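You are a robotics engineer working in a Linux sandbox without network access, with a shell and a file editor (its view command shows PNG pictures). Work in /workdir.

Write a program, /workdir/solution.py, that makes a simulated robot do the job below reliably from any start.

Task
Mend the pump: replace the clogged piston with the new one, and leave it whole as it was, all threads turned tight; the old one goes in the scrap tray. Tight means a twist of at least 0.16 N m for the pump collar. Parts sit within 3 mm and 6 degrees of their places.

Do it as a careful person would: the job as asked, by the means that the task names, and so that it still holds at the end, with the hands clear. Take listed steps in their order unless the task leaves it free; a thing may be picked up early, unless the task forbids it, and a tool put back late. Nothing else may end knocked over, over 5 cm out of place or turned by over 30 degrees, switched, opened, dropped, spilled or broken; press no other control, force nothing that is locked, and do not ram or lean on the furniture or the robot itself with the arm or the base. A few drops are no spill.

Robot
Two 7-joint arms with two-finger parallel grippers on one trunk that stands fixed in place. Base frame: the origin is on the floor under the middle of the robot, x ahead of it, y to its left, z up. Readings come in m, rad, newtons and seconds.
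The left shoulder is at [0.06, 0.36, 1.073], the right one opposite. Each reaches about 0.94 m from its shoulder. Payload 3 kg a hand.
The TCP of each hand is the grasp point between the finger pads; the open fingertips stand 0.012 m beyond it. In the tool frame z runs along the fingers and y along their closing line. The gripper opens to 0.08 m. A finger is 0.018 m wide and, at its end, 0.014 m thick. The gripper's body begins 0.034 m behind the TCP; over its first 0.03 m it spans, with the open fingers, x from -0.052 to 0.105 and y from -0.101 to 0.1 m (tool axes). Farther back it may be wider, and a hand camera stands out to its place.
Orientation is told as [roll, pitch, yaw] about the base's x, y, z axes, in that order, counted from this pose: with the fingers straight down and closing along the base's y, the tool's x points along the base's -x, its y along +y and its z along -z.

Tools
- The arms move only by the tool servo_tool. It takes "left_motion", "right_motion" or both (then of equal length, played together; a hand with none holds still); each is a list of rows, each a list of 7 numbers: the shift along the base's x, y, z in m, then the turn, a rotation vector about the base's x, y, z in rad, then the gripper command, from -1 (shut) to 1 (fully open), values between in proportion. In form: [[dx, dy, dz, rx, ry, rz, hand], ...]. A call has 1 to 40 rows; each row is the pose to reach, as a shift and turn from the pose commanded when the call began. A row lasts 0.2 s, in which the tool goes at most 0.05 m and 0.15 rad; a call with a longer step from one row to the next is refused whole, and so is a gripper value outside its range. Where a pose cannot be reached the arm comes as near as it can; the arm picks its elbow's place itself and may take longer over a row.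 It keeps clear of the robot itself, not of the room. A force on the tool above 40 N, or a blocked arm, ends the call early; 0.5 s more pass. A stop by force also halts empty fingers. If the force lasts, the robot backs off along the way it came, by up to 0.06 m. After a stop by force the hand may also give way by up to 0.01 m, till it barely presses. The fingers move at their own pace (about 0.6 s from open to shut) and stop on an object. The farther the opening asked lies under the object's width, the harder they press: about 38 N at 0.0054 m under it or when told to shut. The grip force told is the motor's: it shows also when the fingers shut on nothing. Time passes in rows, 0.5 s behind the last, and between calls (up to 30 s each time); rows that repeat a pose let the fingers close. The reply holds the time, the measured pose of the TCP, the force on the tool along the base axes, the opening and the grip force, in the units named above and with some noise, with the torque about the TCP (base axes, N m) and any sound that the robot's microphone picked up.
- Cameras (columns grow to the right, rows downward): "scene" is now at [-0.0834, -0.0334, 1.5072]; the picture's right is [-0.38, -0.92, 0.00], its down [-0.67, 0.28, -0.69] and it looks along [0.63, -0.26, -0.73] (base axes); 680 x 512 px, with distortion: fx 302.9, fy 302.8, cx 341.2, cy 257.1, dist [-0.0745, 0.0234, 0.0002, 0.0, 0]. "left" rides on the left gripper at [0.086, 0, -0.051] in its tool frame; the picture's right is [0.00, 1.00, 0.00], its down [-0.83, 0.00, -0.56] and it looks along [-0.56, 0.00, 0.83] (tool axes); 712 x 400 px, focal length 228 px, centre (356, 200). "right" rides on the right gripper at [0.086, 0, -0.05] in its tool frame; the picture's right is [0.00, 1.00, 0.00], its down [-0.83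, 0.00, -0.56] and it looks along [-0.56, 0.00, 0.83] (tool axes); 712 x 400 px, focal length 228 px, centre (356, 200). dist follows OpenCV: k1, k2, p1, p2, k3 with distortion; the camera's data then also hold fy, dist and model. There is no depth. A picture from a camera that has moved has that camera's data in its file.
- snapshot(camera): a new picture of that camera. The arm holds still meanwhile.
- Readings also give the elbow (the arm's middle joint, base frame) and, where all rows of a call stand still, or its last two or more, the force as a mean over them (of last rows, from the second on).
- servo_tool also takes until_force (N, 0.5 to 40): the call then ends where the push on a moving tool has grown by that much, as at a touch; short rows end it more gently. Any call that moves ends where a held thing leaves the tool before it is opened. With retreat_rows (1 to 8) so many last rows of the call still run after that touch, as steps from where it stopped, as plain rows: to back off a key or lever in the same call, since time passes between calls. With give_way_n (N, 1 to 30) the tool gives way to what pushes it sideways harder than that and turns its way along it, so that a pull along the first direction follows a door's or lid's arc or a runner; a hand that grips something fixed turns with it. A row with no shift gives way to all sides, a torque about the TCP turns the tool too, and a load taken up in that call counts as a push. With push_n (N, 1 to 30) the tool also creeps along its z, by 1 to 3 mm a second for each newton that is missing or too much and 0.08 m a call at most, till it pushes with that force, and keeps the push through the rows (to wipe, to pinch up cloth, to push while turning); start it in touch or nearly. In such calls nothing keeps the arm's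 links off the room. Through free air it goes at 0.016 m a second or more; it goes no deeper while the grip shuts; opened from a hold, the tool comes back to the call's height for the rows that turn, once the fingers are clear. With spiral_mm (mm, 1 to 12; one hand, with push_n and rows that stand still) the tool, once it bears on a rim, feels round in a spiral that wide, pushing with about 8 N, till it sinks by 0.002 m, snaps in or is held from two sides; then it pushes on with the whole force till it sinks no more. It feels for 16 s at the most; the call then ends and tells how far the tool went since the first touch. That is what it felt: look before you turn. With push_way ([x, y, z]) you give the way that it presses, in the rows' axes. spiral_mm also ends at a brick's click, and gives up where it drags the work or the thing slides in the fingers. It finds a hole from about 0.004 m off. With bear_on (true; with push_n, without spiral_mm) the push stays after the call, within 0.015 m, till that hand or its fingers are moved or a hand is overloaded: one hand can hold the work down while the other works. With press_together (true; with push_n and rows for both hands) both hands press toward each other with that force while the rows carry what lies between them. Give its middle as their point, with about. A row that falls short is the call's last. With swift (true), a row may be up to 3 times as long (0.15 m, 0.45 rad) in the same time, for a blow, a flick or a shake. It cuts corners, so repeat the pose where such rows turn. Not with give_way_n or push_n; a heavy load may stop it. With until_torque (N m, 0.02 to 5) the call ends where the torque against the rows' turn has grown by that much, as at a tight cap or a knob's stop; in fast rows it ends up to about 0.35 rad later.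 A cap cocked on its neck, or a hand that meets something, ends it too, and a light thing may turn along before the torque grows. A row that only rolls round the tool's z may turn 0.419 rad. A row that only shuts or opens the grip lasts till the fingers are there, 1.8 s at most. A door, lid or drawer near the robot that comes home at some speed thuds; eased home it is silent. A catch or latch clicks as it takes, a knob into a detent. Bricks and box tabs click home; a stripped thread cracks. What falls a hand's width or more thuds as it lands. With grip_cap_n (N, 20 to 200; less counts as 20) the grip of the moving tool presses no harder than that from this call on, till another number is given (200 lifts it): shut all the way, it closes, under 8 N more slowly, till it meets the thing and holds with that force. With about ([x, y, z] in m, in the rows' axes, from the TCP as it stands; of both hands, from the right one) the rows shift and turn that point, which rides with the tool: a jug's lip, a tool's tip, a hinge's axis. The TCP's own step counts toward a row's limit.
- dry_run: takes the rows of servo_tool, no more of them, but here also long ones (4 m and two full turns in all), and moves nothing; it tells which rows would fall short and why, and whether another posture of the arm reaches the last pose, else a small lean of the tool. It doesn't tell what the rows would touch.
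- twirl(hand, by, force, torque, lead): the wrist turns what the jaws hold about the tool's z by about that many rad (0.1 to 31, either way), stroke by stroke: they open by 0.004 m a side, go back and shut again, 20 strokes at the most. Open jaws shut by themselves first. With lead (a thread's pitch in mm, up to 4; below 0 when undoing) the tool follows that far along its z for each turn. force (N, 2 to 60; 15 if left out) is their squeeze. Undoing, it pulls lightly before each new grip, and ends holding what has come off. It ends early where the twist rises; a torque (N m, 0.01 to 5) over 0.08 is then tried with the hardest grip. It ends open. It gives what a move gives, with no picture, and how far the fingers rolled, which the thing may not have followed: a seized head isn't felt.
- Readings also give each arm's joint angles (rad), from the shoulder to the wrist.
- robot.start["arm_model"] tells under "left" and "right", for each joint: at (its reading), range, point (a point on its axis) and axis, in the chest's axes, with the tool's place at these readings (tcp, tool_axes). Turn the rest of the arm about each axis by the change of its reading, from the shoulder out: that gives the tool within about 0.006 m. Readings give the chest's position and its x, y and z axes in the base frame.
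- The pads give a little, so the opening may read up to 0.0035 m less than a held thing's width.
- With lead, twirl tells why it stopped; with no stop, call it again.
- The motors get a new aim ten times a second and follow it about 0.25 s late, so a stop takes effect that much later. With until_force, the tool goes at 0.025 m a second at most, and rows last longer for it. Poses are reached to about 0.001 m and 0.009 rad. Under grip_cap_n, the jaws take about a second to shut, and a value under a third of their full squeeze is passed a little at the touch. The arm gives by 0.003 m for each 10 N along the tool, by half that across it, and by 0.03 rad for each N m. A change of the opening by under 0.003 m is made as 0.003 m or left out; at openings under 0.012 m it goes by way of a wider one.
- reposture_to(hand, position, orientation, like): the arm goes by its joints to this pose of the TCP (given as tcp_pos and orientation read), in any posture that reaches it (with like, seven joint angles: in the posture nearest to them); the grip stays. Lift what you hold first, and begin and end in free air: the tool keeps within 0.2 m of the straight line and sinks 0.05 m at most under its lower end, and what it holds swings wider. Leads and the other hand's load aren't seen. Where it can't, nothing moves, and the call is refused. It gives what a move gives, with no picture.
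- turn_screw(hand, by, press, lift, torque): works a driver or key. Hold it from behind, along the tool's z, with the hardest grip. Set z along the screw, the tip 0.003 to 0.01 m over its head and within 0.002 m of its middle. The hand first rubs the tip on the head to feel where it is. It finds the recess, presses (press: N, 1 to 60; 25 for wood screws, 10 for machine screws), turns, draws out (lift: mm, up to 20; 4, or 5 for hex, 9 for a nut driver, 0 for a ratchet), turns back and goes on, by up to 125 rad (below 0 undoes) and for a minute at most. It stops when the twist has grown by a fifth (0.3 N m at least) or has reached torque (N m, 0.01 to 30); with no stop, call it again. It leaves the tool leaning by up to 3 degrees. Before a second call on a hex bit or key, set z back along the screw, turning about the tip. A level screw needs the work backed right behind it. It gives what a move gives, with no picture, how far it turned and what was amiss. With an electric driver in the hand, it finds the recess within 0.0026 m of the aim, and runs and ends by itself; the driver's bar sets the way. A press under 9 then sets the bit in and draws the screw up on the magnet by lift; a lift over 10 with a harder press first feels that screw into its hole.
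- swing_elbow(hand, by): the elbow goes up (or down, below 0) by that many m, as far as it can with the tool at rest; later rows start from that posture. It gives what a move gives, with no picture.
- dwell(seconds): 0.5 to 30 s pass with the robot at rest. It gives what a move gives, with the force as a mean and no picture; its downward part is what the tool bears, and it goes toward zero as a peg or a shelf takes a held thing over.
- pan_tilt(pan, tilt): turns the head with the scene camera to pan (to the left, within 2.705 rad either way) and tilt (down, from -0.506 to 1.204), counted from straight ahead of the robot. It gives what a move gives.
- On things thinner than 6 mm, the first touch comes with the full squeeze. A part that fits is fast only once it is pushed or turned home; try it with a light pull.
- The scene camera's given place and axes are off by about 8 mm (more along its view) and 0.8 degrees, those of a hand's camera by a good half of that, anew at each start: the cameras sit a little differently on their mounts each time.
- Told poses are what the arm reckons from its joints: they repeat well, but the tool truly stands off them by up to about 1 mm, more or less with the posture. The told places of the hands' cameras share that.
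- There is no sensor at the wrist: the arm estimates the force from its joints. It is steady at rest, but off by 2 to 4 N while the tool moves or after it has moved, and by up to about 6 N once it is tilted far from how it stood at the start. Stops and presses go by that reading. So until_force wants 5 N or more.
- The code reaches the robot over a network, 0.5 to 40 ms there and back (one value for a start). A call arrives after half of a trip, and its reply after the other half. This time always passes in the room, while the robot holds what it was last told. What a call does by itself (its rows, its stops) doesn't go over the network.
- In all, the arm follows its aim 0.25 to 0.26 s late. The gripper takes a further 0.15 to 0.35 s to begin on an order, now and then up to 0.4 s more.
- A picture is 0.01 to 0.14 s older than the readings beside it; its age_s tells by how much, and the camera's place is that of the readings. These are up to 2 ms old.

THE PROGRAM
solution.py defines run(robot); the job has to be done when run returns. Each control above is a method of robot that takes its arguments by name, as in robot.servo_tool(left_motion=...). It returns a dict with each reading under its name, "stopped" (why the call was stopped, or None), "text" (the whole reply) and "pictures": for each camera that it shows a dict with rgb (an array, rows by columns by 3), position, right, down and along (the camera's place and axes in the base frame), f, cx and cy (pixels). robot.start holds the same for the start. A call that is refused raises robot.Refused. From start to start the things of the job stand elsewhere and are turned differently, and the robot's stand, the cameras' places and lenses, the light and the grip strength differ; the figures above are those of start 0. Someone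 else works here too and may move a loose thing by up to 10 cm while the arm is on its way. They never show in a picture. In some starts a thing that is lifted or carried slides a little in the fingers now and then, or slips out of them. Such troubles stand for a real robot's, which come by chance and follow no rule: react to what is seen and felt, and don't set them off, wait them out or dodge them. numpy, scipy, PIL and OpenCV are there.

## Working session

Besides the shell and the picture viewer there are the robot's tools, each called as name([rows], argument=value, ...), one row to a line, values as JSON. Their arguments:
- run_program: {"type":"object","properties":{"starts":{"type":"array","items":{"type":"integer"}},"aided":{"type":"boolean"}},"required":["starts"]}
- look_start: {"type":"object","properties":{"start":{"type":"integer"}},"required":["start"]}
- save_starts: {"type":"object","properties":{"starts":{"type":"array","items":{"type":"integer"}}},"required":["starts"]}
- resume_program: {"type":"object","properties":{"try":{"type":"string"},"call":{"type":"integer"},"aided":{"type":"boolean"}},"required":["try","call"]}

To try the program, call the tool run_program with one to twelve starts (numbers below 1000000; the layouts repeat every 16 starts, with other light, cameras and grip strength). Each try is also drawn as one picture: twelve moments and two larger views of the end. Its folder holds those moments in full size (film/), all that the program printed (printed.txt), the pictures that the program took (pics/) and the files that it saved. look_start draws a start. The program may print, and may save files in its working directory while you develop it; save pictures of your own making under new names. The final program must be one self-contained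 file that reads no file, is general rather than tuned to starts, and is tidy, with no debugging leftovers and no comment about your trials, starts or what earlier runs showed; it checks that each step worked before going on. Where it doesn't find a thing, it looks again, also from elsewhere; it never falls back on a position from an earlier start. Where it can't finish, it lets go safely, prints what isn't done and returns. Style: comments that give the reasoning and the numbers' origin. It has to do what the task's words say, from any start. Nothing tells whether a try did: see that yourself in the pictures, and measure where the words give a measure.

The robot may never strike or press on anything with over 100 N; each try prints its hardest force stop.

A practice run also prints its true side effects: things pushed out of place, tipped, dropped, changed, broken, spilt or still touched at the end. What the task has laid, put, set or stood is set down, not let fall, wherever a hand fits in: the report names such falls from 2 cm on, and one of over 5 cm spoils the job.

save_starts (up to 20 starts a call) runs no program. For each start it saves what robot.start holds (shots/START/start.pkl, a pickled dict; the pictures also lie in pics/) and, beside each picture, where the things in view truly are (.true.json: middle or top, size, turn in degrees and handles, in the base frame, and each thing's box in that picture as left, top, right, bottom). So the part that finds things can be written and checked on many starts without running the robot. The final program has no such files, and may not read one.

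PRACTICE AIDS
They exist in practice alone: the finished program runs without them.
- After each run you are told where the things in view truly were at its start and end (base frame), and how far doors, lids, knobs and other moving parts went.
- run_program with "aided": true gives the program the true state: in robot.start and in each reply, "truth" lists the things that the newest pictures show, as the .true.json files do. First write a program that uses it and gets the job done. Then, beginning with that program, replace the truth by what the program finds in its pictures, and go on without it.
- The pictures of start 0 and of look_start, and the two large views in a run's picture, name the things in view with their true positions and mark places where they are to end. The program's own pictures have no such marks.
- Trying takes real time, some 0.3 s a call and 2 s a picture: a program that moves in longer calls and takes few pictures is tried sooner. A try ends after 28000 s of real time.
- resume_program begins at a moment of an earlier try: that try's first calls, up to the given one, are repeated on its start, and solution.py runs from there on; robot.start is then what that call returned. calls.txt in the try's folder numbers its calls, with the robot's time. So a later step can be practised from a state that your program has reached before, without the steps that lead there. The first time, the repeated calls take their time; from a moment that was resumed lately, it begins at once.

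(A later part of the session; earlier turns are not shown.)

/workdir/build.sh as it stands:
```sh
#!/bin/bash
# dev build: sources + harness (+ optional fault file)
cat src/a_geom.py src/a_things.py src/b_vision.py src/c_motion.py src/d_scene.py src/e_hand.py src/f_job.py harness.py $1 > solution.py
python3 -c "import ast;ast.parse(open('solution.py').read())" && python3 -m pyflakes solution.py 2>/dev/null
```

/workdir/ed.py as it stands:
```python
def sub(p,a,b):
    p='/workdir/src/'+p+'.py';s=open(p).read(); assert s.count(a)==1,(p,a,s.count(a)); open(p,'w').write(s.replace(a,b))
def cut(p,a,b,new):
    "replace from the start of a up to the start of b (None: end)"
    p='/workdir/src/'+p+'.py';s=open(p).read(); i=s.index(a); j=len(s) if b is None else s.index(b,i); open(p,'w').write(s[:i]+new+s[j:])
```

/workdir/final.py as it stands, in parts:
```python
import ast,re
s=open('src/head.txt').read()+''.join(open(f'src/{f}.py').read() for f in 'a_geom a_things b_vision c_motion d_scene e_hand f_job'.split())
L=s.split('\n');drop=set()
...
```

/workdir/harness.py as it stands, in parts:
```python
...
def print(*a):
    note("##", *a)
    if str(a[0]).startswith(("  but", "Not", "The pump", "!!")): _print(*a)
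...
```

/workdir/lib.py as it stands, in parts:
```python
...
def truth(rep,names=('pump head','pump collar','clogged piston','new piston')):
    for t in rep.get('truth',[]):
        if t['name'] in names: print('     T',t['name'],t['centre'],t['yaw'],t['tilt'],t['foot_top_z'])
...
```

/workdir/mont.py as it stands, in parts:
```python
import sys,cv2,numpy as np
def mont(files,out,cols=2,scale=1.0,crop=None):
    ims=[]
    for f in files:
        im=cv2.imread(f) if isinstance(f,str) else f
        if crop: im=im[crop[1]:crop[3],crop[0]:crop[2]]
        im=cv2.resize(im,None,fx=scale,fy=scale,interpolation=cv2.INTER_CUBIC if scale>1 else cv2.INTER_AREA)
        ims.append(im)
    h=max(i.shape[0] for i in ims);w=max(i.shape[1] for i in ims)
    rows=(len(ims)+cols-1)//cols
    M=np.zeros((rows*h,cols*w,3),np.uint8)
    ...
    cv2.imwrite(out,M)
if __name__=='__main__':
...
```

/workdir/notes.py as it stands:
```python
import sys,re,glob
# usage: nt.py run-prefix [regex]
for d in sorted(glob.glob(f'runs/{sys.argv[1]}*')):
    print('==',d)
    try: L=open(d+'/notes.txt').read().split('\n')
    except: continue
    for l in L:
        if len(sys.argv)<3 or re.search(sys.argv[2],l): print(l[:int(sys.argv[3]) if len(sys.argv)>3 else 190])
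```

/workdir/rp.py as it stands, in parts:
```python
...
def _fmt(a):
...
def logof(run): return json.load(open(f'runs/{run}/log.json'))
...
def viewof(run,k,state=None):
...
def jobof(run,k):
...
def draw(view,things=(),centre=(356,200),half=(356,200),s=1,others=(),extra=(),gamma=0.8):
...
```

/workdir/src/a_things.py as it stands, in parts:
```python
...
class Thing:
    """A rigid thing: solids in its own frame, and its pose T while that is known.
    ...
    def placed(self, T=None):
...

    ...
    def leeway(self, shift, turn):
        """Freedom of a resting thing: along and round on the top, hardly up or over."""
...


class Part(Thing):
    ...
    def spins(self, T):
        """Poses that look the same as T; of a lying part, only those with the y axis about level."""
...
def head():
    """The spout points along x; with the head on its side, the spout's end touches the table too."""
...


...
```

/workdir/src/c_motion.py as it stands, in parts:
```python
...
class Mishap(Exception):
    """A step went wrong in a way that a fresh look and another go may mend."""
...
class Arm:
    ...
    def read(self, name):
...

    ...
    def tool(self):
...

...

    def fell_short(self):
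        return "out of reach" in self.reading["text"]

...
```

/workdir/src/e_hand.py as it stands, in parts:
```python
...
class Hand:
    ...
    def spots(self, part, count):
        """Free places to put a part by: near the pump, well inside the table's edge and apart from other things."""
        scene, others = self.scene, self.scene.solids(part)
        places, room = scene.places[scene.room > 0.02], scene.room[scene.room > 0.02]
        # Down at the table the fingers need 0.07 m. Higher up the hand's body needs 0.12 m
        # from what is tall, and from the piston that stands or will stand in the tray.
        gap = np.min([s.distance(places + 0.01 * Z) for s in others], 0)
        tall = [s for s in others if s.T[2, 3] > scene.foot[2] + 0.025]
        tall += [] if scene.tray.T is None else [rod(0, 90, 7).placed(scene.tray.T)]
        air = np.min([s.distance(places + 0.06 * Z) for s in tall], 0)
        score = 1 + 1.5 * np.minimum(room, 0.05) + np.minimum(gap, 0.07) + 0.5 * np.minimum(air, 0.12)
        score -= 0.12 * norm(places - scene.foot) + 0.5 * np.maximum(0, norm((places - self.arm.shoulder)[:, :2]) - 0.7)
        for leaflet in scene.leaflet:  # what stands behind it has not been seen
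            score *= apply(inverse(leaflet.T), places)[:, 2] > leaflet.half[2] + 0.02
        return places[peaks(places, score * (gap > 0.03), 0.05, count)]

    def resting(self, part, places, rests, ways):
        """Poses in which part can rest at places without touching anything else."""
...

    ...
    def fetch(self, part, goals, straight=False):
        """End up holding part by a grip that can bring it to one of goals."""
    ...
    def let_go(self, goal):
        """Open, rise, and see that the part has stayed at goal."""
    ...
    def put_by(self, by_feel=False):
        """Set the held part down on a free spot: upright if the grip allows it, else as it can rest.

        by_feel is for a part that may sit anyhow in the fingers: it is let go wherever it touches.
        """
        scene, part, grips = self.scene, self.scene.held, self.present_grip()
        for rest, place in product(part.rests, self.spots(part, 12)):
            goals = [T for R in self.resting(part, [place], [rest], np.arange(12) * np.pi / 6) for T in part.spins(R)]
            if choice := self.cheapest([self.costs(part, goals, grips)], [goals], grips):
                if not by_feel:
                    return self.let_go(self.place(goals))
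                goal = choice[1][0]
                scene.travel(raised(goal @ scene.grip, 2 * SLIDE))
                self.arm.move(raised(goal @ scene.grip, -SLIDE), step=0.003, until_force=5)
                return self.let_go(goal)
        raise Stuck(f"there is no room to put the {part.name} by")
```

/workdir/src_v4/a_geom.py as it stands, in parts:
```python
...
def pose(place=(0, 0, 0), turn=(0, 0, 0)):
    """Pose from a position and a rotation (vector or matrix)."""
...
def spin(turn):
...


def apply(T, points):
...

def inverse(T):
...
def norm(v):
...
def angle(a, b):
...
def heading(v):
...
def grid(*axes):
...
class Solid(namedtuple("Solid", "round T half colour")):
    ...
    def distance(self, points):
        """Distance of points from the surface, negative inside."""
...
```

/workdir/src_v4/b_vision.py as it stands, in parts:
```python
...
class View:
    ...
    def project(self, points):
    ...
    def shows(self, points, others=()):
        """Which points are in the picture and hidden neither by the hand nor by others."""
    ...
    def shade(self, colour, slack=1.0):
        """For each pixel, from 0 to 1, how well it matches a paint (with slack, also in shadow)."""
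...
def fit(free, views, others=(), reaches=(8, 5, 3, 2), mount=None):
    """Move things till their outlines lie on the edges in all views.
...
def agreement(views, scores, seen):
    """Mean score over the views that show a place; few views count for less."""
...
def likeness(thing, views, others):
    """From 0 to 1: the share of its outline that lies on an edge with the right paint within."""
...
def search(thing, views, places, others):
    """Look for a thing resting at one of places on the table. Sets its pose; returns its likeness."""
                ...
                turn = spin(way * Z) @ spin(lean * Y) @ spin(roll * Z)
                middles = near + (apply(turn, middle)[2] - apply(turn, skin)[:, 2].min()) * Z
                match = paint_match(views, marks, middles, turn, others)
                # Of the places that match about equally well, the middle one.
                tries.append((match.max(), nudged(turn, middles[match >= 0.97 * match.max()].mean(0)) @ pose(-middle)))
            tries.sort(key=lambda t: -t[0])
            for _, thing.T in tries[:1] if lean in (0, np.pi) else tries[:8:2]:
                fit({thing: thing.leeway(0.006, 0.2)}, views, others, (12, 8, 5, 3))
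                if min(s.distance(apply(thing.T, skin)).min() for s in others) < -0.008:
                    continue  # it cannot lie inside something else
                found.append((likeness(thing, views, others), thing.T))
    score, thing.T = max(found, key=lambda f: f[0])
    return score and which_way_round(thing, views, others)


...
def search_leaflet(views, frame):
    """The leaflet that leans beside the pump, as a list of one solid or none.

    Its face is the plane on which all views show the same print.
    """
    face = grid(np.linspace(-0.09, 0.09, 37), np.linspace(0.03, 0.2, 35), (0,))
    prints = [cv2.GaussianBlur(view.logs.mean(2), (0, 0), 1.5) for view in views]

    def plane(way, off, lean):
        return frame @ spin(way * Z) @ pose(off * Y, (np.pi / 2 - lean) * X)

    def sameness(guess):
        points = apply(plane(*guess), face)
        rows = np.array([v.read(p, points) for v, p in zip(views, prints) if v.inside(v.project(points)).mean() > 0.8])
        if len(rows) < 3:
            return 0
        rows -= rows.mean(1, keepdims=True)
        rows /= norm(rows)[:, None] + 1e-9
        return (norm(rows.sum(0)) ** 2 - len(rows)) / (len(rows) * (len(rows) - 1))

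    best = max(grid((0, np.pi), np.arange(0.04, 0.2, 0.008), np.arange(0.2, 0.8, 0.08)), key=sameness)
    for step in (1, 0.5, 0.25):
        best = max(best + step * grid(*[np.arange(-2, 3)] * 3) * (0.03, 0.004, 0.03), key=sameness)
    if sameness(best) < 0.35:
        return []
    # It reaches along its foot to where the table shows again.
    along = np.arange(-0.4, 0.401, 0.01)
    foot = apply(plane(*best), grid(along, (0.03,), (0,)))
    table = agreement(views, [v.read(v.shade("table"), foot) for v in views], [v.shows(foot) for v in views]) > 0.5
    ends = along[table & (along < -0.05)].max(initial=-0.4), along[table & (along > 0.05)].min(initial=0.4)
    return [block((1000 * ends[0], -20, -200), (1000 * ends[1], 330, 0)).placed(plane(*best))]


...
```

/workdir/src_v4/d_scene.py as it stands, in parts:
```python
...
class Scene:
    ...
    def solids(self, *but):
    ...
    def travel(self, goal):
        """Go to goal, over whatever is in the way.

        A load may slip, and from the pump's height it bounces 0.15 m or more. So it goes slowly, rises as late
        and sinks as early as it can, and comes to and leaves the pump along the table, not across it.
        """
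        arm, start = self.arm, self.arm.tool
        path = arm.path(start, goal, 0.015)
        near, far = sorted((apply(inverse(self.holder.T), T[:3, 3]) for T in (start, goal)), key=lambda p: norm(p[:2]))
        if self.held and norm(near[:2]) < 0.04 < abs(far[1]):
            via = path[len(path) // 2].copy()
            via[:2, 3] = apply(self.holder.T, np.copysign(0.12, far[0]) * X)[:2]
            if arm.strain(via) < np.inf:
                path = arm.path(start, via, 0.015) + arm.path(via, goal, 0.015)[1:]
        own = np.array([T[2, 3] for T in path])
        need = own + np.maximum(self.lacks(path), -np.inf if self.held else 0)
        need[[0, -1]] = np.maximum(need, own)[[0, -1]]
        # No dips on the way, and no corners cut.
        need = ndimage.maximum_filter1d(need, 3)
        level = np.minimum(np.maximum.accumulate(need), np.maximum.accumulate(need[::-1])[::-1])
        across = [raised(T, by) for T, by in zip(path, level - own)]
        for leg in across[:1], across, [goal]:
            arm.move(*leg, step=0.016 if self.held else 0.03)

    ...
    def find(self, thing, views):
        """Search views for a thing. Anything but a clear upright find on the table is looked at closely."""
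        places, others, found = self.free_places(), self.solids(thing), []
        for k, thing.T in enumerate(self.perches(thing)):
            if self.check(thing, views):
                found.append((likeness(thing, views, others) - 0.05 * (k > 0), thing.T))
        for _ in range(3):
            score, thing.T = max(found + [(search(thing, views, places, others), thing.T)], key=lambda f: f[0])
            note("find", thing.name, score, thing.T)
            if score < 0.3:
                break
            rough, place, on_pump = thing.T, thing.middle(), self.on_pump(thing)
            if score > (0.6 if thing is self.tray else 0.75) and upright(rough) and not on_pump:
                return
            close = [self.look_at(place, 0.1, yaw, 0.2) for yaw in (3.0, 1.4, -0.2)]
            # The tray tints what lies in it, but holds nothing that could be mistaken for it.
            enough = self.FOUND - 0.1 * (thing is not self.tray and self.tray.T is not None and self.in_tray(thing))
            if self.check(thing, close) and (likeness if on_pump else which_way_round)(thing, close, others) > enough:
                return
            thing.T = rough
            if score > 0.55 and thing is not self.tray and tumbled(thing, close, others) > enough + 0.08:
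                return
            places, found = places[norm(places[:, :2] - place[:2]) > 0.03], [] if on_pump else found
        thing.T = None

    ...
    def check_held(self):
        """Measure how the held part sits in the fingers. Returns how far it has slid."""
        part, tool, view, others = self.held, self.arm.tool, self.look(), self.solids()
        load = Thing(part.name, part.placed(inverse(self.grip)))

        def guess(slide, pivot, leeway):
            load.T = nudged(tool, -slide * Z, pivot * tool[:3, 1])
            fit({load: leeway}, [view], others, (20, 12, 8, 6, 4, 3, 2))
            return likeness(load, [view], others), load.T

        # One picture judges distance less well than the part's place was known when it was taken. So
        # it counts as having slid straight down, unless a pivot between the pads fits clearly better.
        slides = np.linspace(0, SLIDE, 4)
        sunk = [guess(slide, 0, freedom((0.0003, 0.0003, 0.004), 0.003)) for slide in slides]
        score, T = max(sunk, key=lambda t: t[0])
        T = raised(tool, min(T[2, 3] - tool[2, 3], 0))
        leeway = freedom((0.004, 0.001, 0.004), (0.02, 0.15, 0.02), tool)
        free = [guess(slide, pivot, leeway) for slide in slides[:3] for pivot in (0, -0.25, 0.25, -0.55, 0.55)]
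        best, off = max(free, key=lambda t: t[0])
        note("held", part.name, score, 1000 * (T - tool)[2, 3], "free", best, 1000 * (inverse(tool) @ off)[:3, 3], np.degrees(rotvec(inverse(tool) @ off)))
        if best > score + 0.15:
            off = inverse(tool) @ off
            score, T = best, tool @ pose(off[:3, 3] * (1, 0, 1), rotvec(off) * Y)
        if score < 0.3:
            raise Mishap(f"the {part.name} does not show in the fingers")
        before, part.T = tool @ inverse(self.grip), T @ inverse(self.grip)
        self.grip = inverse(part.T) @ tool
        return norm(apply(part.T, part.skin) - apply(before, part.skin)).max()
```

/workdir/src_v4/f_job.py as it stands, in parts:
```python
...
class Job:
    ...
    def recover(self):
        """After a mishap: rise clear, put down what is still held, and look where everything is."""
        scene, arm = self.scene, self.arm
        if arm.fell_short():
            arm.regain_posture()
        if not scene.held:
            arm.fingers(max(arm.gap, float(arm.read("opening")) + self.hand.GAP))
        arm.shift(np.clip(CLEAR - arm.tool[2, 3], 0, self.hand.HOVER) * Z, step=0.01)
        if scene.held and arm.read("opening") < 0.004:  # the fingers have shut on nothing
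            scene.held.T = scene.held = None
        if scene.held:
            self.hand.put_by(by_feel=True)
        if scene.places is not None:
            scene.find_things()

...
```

```bash
cd /workdir; python3 notes.py 028_start70 "" 190 | sed -n '/press the head/,$p' | grep -v "check \(scrap\|collar\|clogged\|new\)" | head -42; python3 notes.py 028_start75 "" 150 | sed -n '/dropped clogged/,$p' | grep "clogged" | head -16
```

```text
 691.1 p58 ## press the head on
 691.1 p58 stops [13.69 13.69 13.7  13.75 13.75 13.75]
 691.1 p58 plan cost 1.80 0.03 [array([ 0.75, -0.3 ,  0.76,  0.01,  0.  , -0.  ,  1.57]), array([ 0.61, -0.22,  0.76,  0.  , -0.01,  0.  ,  0.04])]
 726.0 p59 check head 0.86 <746.2 -301.5 763.9 lean 179.8 to 171 x -90.7> moved [0.56 0.11 1.04]
 732.2 p59 plan cost 0.01 0.03 [array([ 0.61, -0.22,  0.76,  0.  , -0.01,  0.  ,  0.04])]
 737.9 p60 held head 0.76 -0.09 free 0.74 [-0.26 -0.23  0.36] [-0.11 -0.81  0.1 ]
 743.3 p60 lowered head [0.18 0.21 0.35] [0. 0.]
 746.3 p61 check head 0.87 <605.9 -215.5 763.9 lean 180.0 to -160 x -177.4> moved [ 0.28  0.1  -0.39]
 746.3 p61 stops [10.89 10.9  13.01 13.01 13.02 13.02]
 746.3 p61 plan cost 3.91 0.03 [array([ 0.61, -0.22,  0.77,  1.  ,  0.29, -0.  , -1.28]), array([ 0.61, -0.23,  0.76,  0.52,  0.1 , -0.  ,  1.77])]
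 782.6 p62 check head 0.98 <605.7 -215.3 763.9 lean 180.0 to -155 x -177.3> moved [-0.2   0.21  0.05]
 788.6 p62 plan cost 0.85 0.03 [array([ 0.61, -0.23,  0.76,  0.52,  0.1 , -0.  ,  1.77])]
 797.8 p63 held head 0.46 0.00 free 0.49 [-0.85  0.18 -0.79] [ 0.1  -0.72  0.66]
 803.2 p63 lowered head [ 0.22 -0.12 -1.08] [0. 0.]
 806.0 p64 check head 0.81 <608.1 -226.9 756.8 lean 91.7 to 101 x 11.0> moved [ 0.28 -0.28 -0.29]
 806.0 p64 stops [6.03 6.03 6.04 6.04 6.04 6.08]
 806.0 p64 plan cost 4.70 0.03 [array([ 0.61, -0.22,  0.76, -0.76, -0.16,  0.  ,  1.77]), array([ 0.6 , -0.22,  0.76,  0.09, -0.47,  0.  ,  0.2 ])]
 840.7 p65 check head 0.96 <607.9 -227.3 756.9 lean 90.0 to 101 x 11.1> moved [-0.17 -0.47  0.12]
 846.6 p65 plan cost 0.70 0.03 [array([ 0.6 , -0.22,  0.76,  0.09, -0.47,  0.  ,  0.2 ])]
 853.3 p66 held head 0.19 0.00 free 0.27 [-8.01  0.46  2.81] [ -0.06 -14.99  -0.1 ]
 853.3 p66 ##   but: the head does not show in the fingers
 853.3 p66 ## get clear
 855.9 p66 plan cost 0.58 0.03 [array([ 0.75, -0.38,  0.77,  0.75, -0.  ,  0.  , -1.57])]
 870.2 p67 check head 0.78 <753.7 -368.1 754.4 lean 85.2 to -92 x 179.8> moved [-0.33 -1.03 -2.66]
 890.9 p71 check head 0.82 <754.4 -370.5 753.0 lean 78.8 to -95 x 178.6> moved [ 0.66 -2.4  -1.44]
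 890.9 p71 ## press the head on
 890.9 p71 stops [5.46 5.46 5.46 5.46 5.46 5.48]
 890.9 p71 plan cost 4.12 0.03 [array([ 0.75, -0.38,  0.76,  0.54, -0.09,  0.  , -1.63]), array([ 0.6 , -0.22,  0.76,  0.09, -0.47,  0.  ,  0.2 ])]
 932.9 p72 check head 0.74 <753.9 -367.3 755.6 lean 82.2 to -93 x 178.6> moved [-0.52  3.24  2.67]
 939.4 p72 plan cost 0.70 0.03 [array([ 0.6 , -0.22,  0.76,  0.09, -0.47,  0.  ,  0.2 ])]
 946.2 p73 held head 0.10 0.00 free 0.21 [-0.7  -0.08 -0.11] [-0.47 -9.77  0.5 ]
 946.2 p73 ##   but: the head does not show in the fingers
 946.2 p73 ## get clear
 948.7 p73 plan cost 0.58 0.03 [array([ 0.75, -0.38,  0.77,  0.75, -0.  ,  0.  , -1.57])]
 962.8 p74 check head 0.81 <753.8 -365.2 756.7 lean 86.3 to -91 x 179.8> moved [-0.27  1.86 -0.36]
 983.4 p78 check head 0.80 <754.5 -368.4 753.5 lean 80.3 to -94 x 178.8> moved [ 0.72 -3.16 -3.21]
 983.4 p78 ## press the head on
 983.4 p78 stops [5.48 5.49 5.49 5.49 5.49 5.53]
 983.4 p78 plan cost 4.15 0.03 [array([ 0.75, -0.38,  0.76,  0.57, -0.05,  0.  , -1.63]), array([ 0.6 , -0.22,  0.76,  0.09, -0.47,  0.  ,  0.2 ])]
1025.4 p79 check head 0.76 <753.8 -365.4 755.6 lean 85.5 to -91 x 179.6> moved [-0.66  2.95  2.09]
1032.0 p79 plan cost 0.70 0.03 [array([ 0.6 , -0.22,  0.76,  0.09, -0.47,  0.  ,  0.2 ])]
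1038.9 p80 held head 0.13 0.00 free 0.21 [-0.22 -0.05 -1.04] [ 1.3   4.06 -0.74]
 240.0 p18 ## !! dropped clogged piston [-190.   -1.  113.]
 264.0 p22 check clogged piston 0.04 <700.3 -159.4 798.4 lean 0.0 to 0 x 0.2> moved [0.04 0.25 0.05]
 264.0 p22 check clogged piston 0.06 <700.1 -159.8 804.3 lean 13.4 to -102 x -2.4> moved [-0.16 -0.15  0.95]
 264.0 p22 check clogged piston 0.04 <700.3 -159.6 798.7 lean 10.8 to -39 x 1.7> moved [ 0.02  0.01 -4.56]
 264.0 p22 check clogged piston 0.07 <700.1 -159.4 806.8 lean 9.7 to 19 x 3.0> moved [-0.09  0.24  3.46]
 264.0 p22 check clogged piston 0.06 <700.0 -159.8 804.2 lean 5.9 to 50 x 0.5> moved [-0.2  -0.15  0.95]
 264.0 p22 check clogged piston 0.04 <700.3 -159.5 800.6 lean 12.4 to 97 x 1.6> moved [ 0.02  0.08 -2.7 ]
 264.0 p22 check clogged piston 0.07 <700.5 -159.5 797.9 lean 10.5 to 128 x -0.5> moved [ 0.23  0.12 -5.41]
 264.0 p22 check clogged piston 0.06 <700.0 -159.2 807.0 lean 15.2 to 165 x -2.8> moved [-0.29  0.45  3.66]
 264.0 p22 check clogged piston 0.03 <700.2 -159.7 795.4 lean 12.8 to -136 x -0.7> moved [-0.07 -0.07 -7.93]
 264.0 p22 check clogged piston 0.06 <700.1 -159.6 831.0 lean 13.1 to -104 x -2.9> moved [-0.16  0.05 10.73]
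 264.0 p22 check clogged piston 0.06 <700.1 -159.4 831.3 lean 8.9 to -50 x -0.3> moved [-0.17  0.27 10.95]
 264.0 p22 check clogged piston 0.05 <700.0 -159.3 814.3 lean 8.4 to 18 x 2.5> moved [-0.21  0.36 -5.98]
 264.0 p22 check clogged piston 0.03 <700.3 -159.8 826.5 lean 8.6 to 58 x 1.7> moved [ 0.04 -0.19  6.17]
 264.0 p22 check clogged piston 0.05 <700.3 -159.4 815.5 lean 11.8 to 95 x 1.3> moved [ 0.1   0.19 -4.8 ]
 264.0 p22 check clogged piston 0.06 <700.2 -159.5 816.0 lean 13.8 to 116 x -2.8> moved [-0.07  0.14 -4.29]
```

```bash
cd /workdir; python3 notes.py 028_start75 "(find|tumbled|way round) clogged" 150; cat > t39.py <<'EOF'
exec(open('rp.py').read())
run='028_start70';ims=[]
for k in (65,66,73):
    j=jobof(run,k);s=j.scene;v=viewof(run,k)
    if s.held: s.head.T=v.tool@inverse(s.grip)
    ims.append(draw(v,[s.head],s.head.T[:3,3],(120,95),2));print(k,_fmt(s.head.T),[t for n,t in v.truth.items() if 'head' in n], logof(run)[k]['op'])
run='028_start75';im2=[]
for k in (22,24,25):
    v=viewof(run,k);c=np.array([.559,-.106,.753]);im2.append(draw(v,[],c,(120,95),2));print([t for n,t in v.truth.items() if 'clog' in n])
cv2.imwrite('v/a.png',np.vstack([np.hstack(ims),np.hstack(im2)]))
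EOF
python3 t39.py
```

```text
== runs/028_start75
 264.0 p22 find clogged piston 0.45 <565.0 -143.7 756.3 lean 98.1 to 148 x -33.3>
 281.0 p25 find clogged piston 0.40 <561.9 -132.2 757.3 lean 97.1 to -115 x 64.3>
 298.2 p28 find clogged piston 0.43 <565.3 -144.5 757.1 lean 99.0 to 145 x -35.3>
 335.3 p35 find clogged piston 0.41 <560.4 -135.2 756.7 lean 93.4 to -117 x 68.4>
 352.1 p38 find clogged piston 0.39 <560.1 -135.0 757.5 lean 93.8 to -116 x 67.9>
 369.4 p41 find clogged piston 0.39 <560.1 -135.0 757.5 lean 93.8 to -116 x 67.9>
 408.1 p48 find clogged piston 0.50 <561.9 -133.7 756.7 lean 102.4 to -118 x 61.4>
 425.6 p51 find clogged piston 0.49 <562.0 -133.9 756.9 lean 101.2 to -117 x 61.9>
 443.6 p54 find clogged piston 0.49 <562.0 -133.9 756.9 lean 101.2 to -117 x 61.9>
 481.1 p61 find clogged piston 0.45 <564.7 -143.8 756.8 lean 98.9 to 148 x -32.1>
 498.5 p64 find clogged piston 0.44 <564.6 -144.1 757.0 lean 98.0 to 148 x -33.4>
 515.9 p67 find clogged piston 0.44 <564.6 -144.1 757.0 lean 98.0 to 148 x -33.4>
65 <608.1 -226.9 756.8 lean 91.7 to 101 x 11.0> [{'name': 'pump head', 'centre': [0.625, -0.212, 0.752], 'size': [0.032, 0.072, 0.024], 'yaw': -169.0, 'tilt': 90, 'foot_top_z': [0.728, 0.775]}] 0.0504
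66 <601.6 -216.5 770.2 lean 19.9 to 11 x -65.8> [{'name': 'pump head', 'centre': [0.614, -0.234, 0.78], 'size': [0.032, 0.072, 0.024], 'yaw': 23.0, 'tilt': 20, 'foot_top_z': [0.761, 0.799]}] 0.0308
73 <601.7 -216.6 770.3 lean 19.8 to 11 x -66.0> [{'name': 'pump head', 'centre': [0.615, -0.234, 0.78], 'size': [0.032, 0.072, 0.024], 'yaw': 24.0, 'tilt': 28, 'foot_top_z': [0.76, 0.8]}] 0.0308
[{'name': 'clogged piston', 'centre': [0.559, -0.106, 0.753], 'size': [0.03, 0.03, 0.085], 'yaw': -1.0, 'tilt': 95, 'foot_top_z': [0.732, 0.774]}]
[{'name': 'clogged piston', 'centre': [0.559, -0.106, 0.753], 'size': [0.03, 0.03, 0.085], 'yaw': -1.0, 'tilt': 95, 'foot_top_z': [0.732, 0.774]}]
[{'name': 'clogged piston', 'centre': [0.559, -0.106, 0.753], 'size': [0.03, 0.03, 0.085], 'yaw': -1.0, 'tilt': 95, 'foot_top_z': [0.732, 0.774]}]
```

View /workdir/v/a.png

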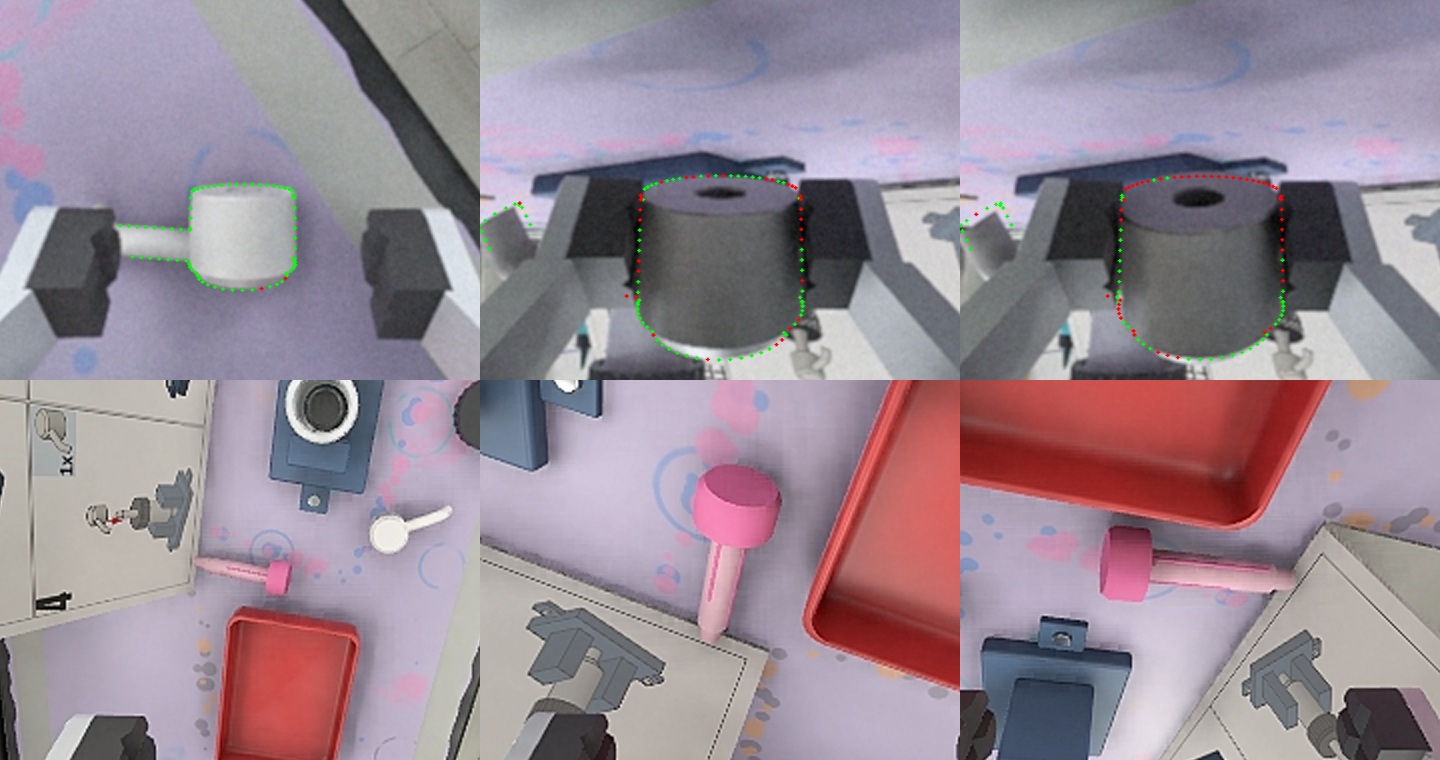

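```bash
cd /workdir; cat > t40.py <<'EOF'
exec(open('rp.py').read())
run='028_start75';j=jobof(run,22);s=j.scene;p=s.old;p.T=None;others=s.solids(p)
for ks in ((19,20,21,22),(23,24,25)):
  views=[viewof(run,k,22) for k in ks]
  p.T=p.resting(np.array([.559,-.106,.74]),np.radians(89),p.rests[1])
  fit({p:p.leeway(.006,.2)},views,others,(12,8,5,3));print(_fmt(p.T),likeness(p,views,others),[round(likeness(p,[v],others),2) for v in views],[round(1000*o.distance(apply(p.T,p.skin)).min()) for o in others][:3])
  for v in views:
    for z in (.007,.03,.06):
        r,g,b=v.read(v.logs,apply(p.T,np.array([[.0,.003,z],[0,-.003,z]]))).mean(0)-v.grey;print(np.round([r-g,b-g,(r+g+b)/3],2),end=' ')
    print()
print(_fmt(s.leaflet[0].T),s.leaflet[0].half)
EOF
python3 t40.py
```

```text
<558.5 -147.6 756.2 lean 95.6 to 90 x -90.2> 0.874446214214573 [np.float64(0.23), np.float64(0.86), np.float64(0.91), np.float64(0.84)] [-16, 66, 46]
[ 0.71  0.37 -0.1 ] [ 0.21  0.3  -0.46] [ 0.1   0.17 -0.07] 
[ 0.71  0.37 -0.04] [ 0.39  0.16 -0.04] [0.26 0.09 0.1 ] 
[ 0.74  0.39 -0.16] [ 0.32  0.14 -0.05] [ 0.26  0.09 -0.04] 
[ 0.73  0.39 -0.12] [ 0.33  0.13 -0.01] [ 0.26  0.09 -0.03] 
<558.8 -146.6 756.2 lean 95.1 to 90 x -90.2> 0.8602937213661469 [np.float64(0.95), np.float64(0.87), np.float64(0.73)] [-16, 66, 46]
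[ 0.74  0.39 -0.18] [ 0.32  0.13 -0.08] [ 0.26  0.08 -0.06] 
[ 0.83  0.45 -0.36] [ 0.37  0.14 -0.06] [ 0.31  0.12 -0.03] 
[ 0.83  0.39 -0.43] [ 0.39  0.15 -0.22] [ 0.36  0.13 -0.13] 
<747.3 94.4 815.6 lean 56.9 to -87 x 3.2> [0.23 0.18 0.1 ]
```

```bash
cd /workdir; cat > t41.py <<'EOF'
exec(open('rp.py').read())
ims=[]
for run,k in (('028_start75',22),('028_start75',20),('028_start70',6),('026_start105',6)):
    j=jobof(run,22);s=j.scene;v=viewof(run,k,22);im=draw(v,[])
    l=s.leaflet[0];P=apply(l.T,grid(np.linspace(-1,1,30)*l.half[0],-l.half[1]+np.array([.02,.1,.2]),(l.half[2],)))
    for u in v.project(P): cv2.circle(im,(int(u[0]),int(u[1])),2,(0,0,255),-1)
    ims.append(im)
cv2.imwrite('v/a.png',np.vstack([np.hstack(ims[:2]),np.hstack(ims[2:])]))
import re
for d in sorted(glob.glob('runs/02[68]*')):
    L=logof(d[5:])[-1];T=np.array(L['leaflet'][0][0]);H=np.array(L['things']['holder']);h=L['leaflet'][0][1]
    F=inverse(H)@T@pose((0,-h[1]+.02,h[2]));print(d[9:],F[:3,3]*1000,round(np.degrees(heading(F[:,0])),1),round(np.degrees(angle(F[:3,1],Z)),1),end=' | ')
EOF
python3 t41.py
```

```text
start100 [-30.1   81.49  -0.  ] -3.0 33.5 | start101 [103.48  63.27  -0.  ] 1.7 28.9 | start102 [-11.83  95.55  -0.  ] -2.1 28.9 | start103 [-97.92  91.4   -0.  ] 1.7 30.2 | start104 [-9.23 89.34  0.  ] -3.4 31.1 | start105 [-8.51 89.66  0.  ] -0.9 31.8 | start106 [-7.51 91.    0.  ] -1.3 31.1 | start107 [38.58 85.9  -0.  ] -2.6 30.2 | start108 [-78.39  89.52   0.  ] -0.4 30.7 | start109 [-21.25  93.62   0.  ] -2.6 30.7 | start110 [66.91 95.16  0.  ] 5.6 33.9 | start111 [31.04 89.13  0.  ] 3.4 31.1 | start57 [-4.73 91.89 -0.  ] 0.0 31.5 | start63 [33.08 92.14 -0.  ] 4.3 30.2 | start68 [-25.8   88.22   0.  ] -2.1 30.7 | start70 [-5.97 91.04  0.  ] -2.1 30.7 | start73 [-13.16  93.11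  -0.  ] -0.4 30.2 | start74 [-11.75  92.72  -0.  ] -1.7 30.9 | start75 [56.82 85.73 -0.  ] 3.0 33.1 | start78 [59.18 95.51  0.  ] 3.9 32.8 | 
```

View /workdir/v/a.png

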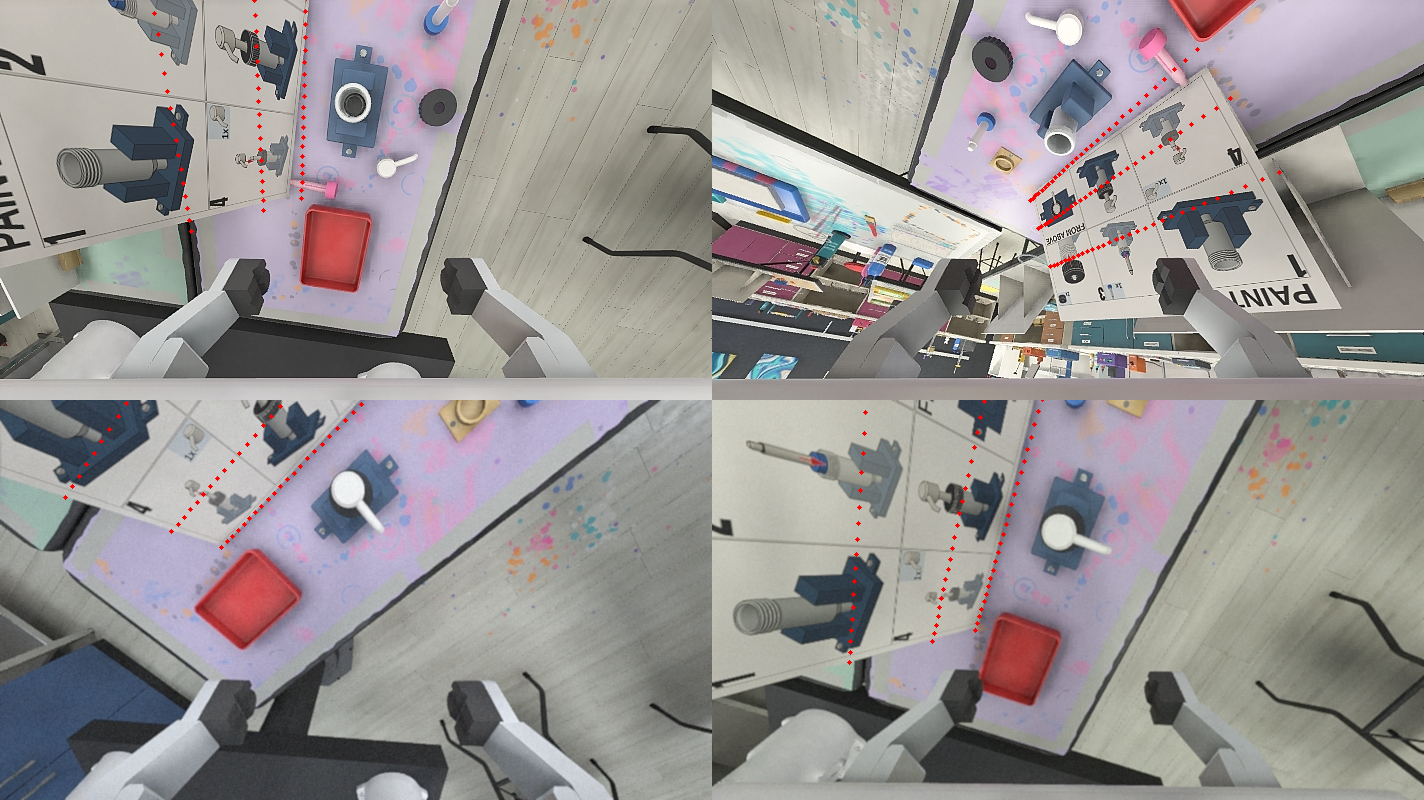

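```bash
cd /workdir; cat > t42.py <<'EOF'
exec(open('rp.py').read())
from scipy.optimize import minimize
from multiprocessing import Pool
TR={100:0,101:0,102:-1,103:1,104:3,105:1,106:1,107:-3,108:2,109:-1,110:-1,111:0,75:-3,63:0,78:-1}
def one(n):
    run=('026' if n>=100 else '028')+f'_start{n}';N=open(f'runs/{run}/notes.txt').read();import re
    k=int(re.search(r'p(\d+) *pump',N)[1]);kk=int(re.search(r'p(\d+) *## take the head',N)[1])+1
    j=jobof(run,kk);s=j.scene;views=[viewof(run,i,kk) for i in range(k-3,k+1)];t=time.time()
    l=search_leaflet(views,s.holder.T)[0]
    F=inverse(s.holder.T)@l.T@pose((0,-l.half[1]+.02,l.half[2]))
    return n,TR[n],round(np.degrees(heading(F[:,0])),1),(F[:2,3]*1000).round(),round(2000*l.half[0]),round(np.degrees(angle(F[:3,1],Z)),1),round(time.time()-t,1)
if __name__=='__main__':
  for r in Pool(2).imap(one,TR,1): print(*r)
EOF
cat > t43.py <<'EOF'
exec(open('rp.py').read())
run='028_start75';j=jobof(run,12);s=j.scene;views=[viewof(run,i,12) for i in range(3,7)];frame=s.holder.T
def plane(way, off, lean): return frame @ spin(way * Z) @ pose(off * Y, (np.pi / 2 - lean) * X)
xs,ys=np.arange(-.25,.3,.0016),np.arange(.33,-.04,-.0016)
rows=[]
for g in ((np.radians(3),.083,np.radians(33.1)),(np.radians(-3),.09,np.radians(30))):
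    P=apply(plane(*g),grid(xs,ys,(0,)))
    rows.append(np.hstack([(v.read(v.rgb,P)*v.shows(P)[:,None]).reshape(len(xs),-1,3).transpose(1,0,2)[:,:,::-1] for v in views]))
cv2.imwrite('v/a.png',np.vstack(rows))
EOF
python3 t43.py
```

```text
(no output)
```

View /workdir/v/a.png

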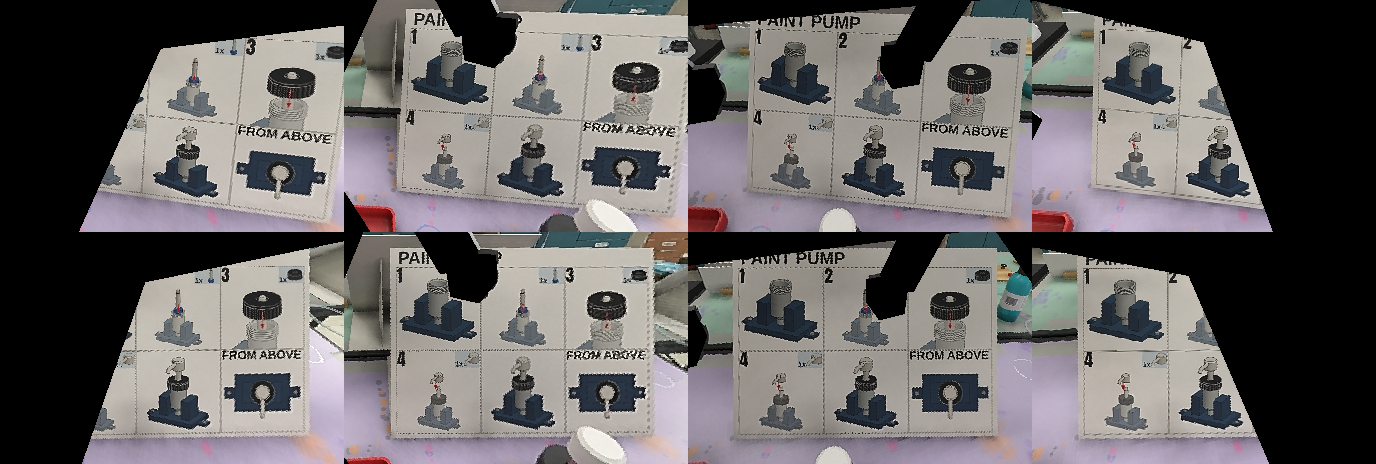

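```bash
cd /workdir; python3 - <<'EOF'
from ed import *
sub('b_vision','''    Its face is the plane on which all views show the same print.
''','''    Its face is the plane on which all views show the same print, and at whose foot the table ends.
''')
sub('b_vision','''    best = max(grid((0, np.pi), np.arange(0.04, 0.2, 0.008), np.arange(0.2, 0.8, 0.08)), key=sameness)
    for step in (1, 0.5, 0.25):
        best = max(best + step * grid(*[np.arange(-2, 3)] * 3) * (0.03, 0.004, 0.03), key=sameness)
''','''    def table_shows(guess, along, up):
        points = apply(plane(*guess), grid(along, up, (0,)))
        return agreement(views, [v.read(v.shade("table"), points) for v in views], [v.shows(points) for v in views])

    def merit(guess):
        before, behind = (table_shows(guess, np.linspace(-0.2, 0.2, 41), side * np.array([0.002, 0.005, 0.01]))
                          for side in (-1, 1))
        return sameness(guess) + (before - behind).mean()

    best = max(grid((0, np.pi), np.arange(0.04, 0.2, 0.008), np.arange(0.2, 0.8, 0.08)), key=sameness)
    for step in (2, 1, 0.5, 0.25):
        best = max(best + step * grid(*[np.arange(-2, 3)] * 3) * (0.02, 0.003, 0.03), key=merit)
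''')
sub('b_vision','''    foot = apply(plane(*best), grid(along, (0.03,), (0,)))
    table = agreement(views, [v.read(v.shade("table"), foot) for v in views], [v.shows(foot) for v in views]) > 0.5
''','''    table = table_shows(best, along, (0.03,)) > 0.5
''')
sub('b_vision',"skin)).min() for s in others) < -0.008:","skin)).min() for s in others) < -0.012:")
EOF
python3 t42.py
```

```text
100 0 0.0 [-15.  88.] 450 28.8 1.7
101 0 0.6 [94. 58.] 450 29.4 1.8
102 -1 -1.4 [-8. 93.] 440 29.8 1.6
103 1 0.9 [-101.   95.] 440 29.4 1.6
104 3 2.9 [ 5. 91.] 440 29.4 1.6
105 1 1.1 [-12.  94.] 440 30.5 1.7
106 1 0.6 [-16.  94.] 450 29.8 1.6
107 -3 -2.6 [39. 88.] 450 29.8 1.6
108 2 2.0 [-73.  89.] 440 29.4 1.7
109 -1 -1.1 [-18.  95.] 460 29.4 1.7
110 -1 -0.9 [51. 98.] 440 29.7 1.6
111 0 0.9 [19. 91.] 440 31.5 1.7
75 -3 -2.6 [39. 88.] 450 28.4 1.6
63 0 0.3 [20. 90.] 440 29.8 1.7
78 -1 -0.9 [51. 98.] 440 31.1 1.6
```

```bash
cd /workdir; cat > t44.py <<'EOF'
exec(open('rp.py').read())
import re
for d in sorted(glob.glob('runs/026*')):
    run=d[5:];N=open(d+'/notes.txt').read();k=int(re.search(r'p(\d+) *## put the head by',N)[1])
    j=jobof(run,k);s=j.scene;h=j.hand;out=[]
    s.held=None
    for part in s.head,s.collar:
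        p=h.spots(part,1)[0];part.T=part.resting(p,0);out.append(np.r_[apply(inverse(s.holder.T),p)[:2]*1000,1000*norm((p-j.arm.shoulder)[:2])].round())
    print(run[9:],*out,'new',(apply(inverse(s.holder.T),s.new.T[:3,3])[:2]*1000).round())
EOF
python3 t44.py
```

```text
100 [-115. -115.  576.] [  15. -125.  693.] new [127.  20.]
101 [-130. -115.  544.] [  55. -125.  718.] new [ -27. -100.]
102 [ 100. -125.  693.] [-115. -115.  567.] new [268. -61.]
103 [-115. -115.  527.] [   5. -125.  646.] new [ 71. -80.]
104 [-115. -115.  557.] [-185. -110.  493.] new [ 64. -84.]
105 [-115. -115.  575.] [  15. -125.  693.] new [160.  47.]
106 [ 100. -125.  629.] [-115. -115.  482.] new [ 259. -130.]
107 [-115. -115.  532.] [  15. -125.  660.] new [125. -93.]
108 [-115. -115.  576.] [  15. -125.  694.] new [111. -48.]
109 [-115. -115.  575.] [  15. -125.  693.] new [137. -14.]
110 [-120. -115.  539.] [-190. -110.  473.] new [  10. -105.]
111 [-115. -115.  559.] [  15. -125.  680.] new [142.  49.]
```

```bash
cd /workdir; python3 - <<'EOF'
from ed import *
sub('e_hand','''        score -= 0.12 * norm(places - scene.foot) + 0.5 * np.maximum(0, norm((places - self.arm.shoulder)[:, :2]) - 0.7)
''','''        out = norm((places - self.arm.shoulder)[:, :2])
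        score -= 0.12 * norm(places - scene.foot) + 0.1 * np.maximum(0, out - 0.5) + 0.5 * np.maximum(0, out - 0.7)
''')
sub('e_hand','"""Free places to put a part by: near the pump, well inside the table\'s edge and apart from other things."""','"""Free places to put a part by: near pump and robot, well inside the table\'s edge, apart from the rest."""')
sub('d_scene','''        and sinks as early as it can, and comes to and leaves the pump along the table, not across it.
''','''        and sinks as early as it can, and comes to and leaves the pump along the table, not across it; where
        either side will do, on the robot's, so that what falls stays in reach.
''')
sub('d_scene','''            via[:2, 3] = apply(self.holder.T, np.copysign(0.12, far[0]) * X)[:2]
''','''            side = far[0] if abs(far[0]) > 0.08 else apply(inverse(self.holder.T), arm.shoulder)[0]
            via[:2, 3] = apply(self.holder.T, np.copysign(0.12, side) * X)[:2]
''')
sub('d_scene','''        if score < 0.3:
            raise Mishap(f"the {part.name} does not show in the fingers")
''','''        if score < 0.3:  # in the hand's shadow; the fingers have it, and it is set down by touch in any case
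            T = tool
''')
EOF
python3 t44.py
```

```text
100 [-125. -110.  569.] [   0. -125.  679.] new [127.  20.]
101 [-135. -115.  539.] [-200. -110.  480.] new [ -27. -100.]
102 [-115. -115.  567.] [ -20. -125.  612.] new [268. -61.]
103 [-125. -110.  517.] [-190. -110.  452.] new [ 71. -80.]
104 [-125. -110.  549.] [-195. -110.  484.] new [ 64. -84.]
105 [-125. -110.  568.] [   0. -125.  679.] new [160.  47.]
106 [-115. -115.  482.] [ -20. -125.  538.] new [ 259. -130.]
107 [-125. -110.  523.] [   0. -125.  645.] new [125. -93.]
108 [-125. -110.  569.] [   0. -125.  680.] new [111. -48.]
109 [-125. -110.  568.] [   0. -125.  678.] new [137. -14.]
110 [-125. -110.  536.] [-195. -110.  468.] new [  10. -105.]
111 [-125. -110.  551.] [   0. -125.  666.] new [142.  49.]
```

```bash
cd /workdir; python3 - <<'EOF'
from ed import *
sub('d_scene','''        load = Thing(part.name, part.placed(inverse(self.grip)))
''','''        load = Thing(part.name, part.placed(inverse(self.grip)))
        if self.arm.is_empty():
            raise Mishap(f"the {part.name} has left the fingers")
''')
sub('f_job','''        if scene.held and arm.read("opening") < 0.004:  # the fingers have shut on nothing
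''','''        if scene.held and arm.is_empty():
''')
sub('c_motion','''    def fell_short(self):''','''    def is_empty(self):
        """The fingers have shut on nothing: the thinnest thing that they take is 10 mm wide."""
        return self.read("opening") < 0.004

    def fell_short(self):''')
sub('e_hand','''upright if the grip allows it, else as it can rest.''','''upright if the grip allows it, else as it can rest or is held.''')
sub('e_hand','''        for rest, place in product(part.rests, self.spots(part, 12)):
''','''        up = (self.arm.tool @ inverse(scene.grip))[2, :3]
        for rest, place in product(part.rests + ((angle(up, Z), np.pi - heading(up)),), self.spots(part, 12)):
''')
EOF
cat > x_flip.py <<'EOF'

# ---- fault injection: parked head and collar are turned over ----
_put_by = Hand.put_by
_DONE = set()
def _pb(self, by_feel=False):
    part = self.scene.held
    _put_by(self, by_feel)
    if part.name in ("head", "collar") and part.name not in _DONE and not by_feel:
        _DONE.add(part.name)
        rng = np.random.default_rng(int(np.asarray(self.arm.robot.start["pictures"]["right"]["rgb"]).sum()) + len(_DONE))
        rest = part.rests[rng.choice([1, 1, len(part.rests) - 1, 2])]
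        goals = [T for R in self.resting(part, self.spots(part, 2), [rest], rng.uniform(0, 6.28) + np.arange(4) * np.pi / 2) for T in part.spins(R)]
        print("!! turning", part.name, np.round(rest, 1))
        self.fetch(part, goals)
        self.let_go(self.place(goals))
        print("!! turned")
Hand.put_by = _pb
EOF
./build.sh x_flip.py
```

```text
(no output)
```

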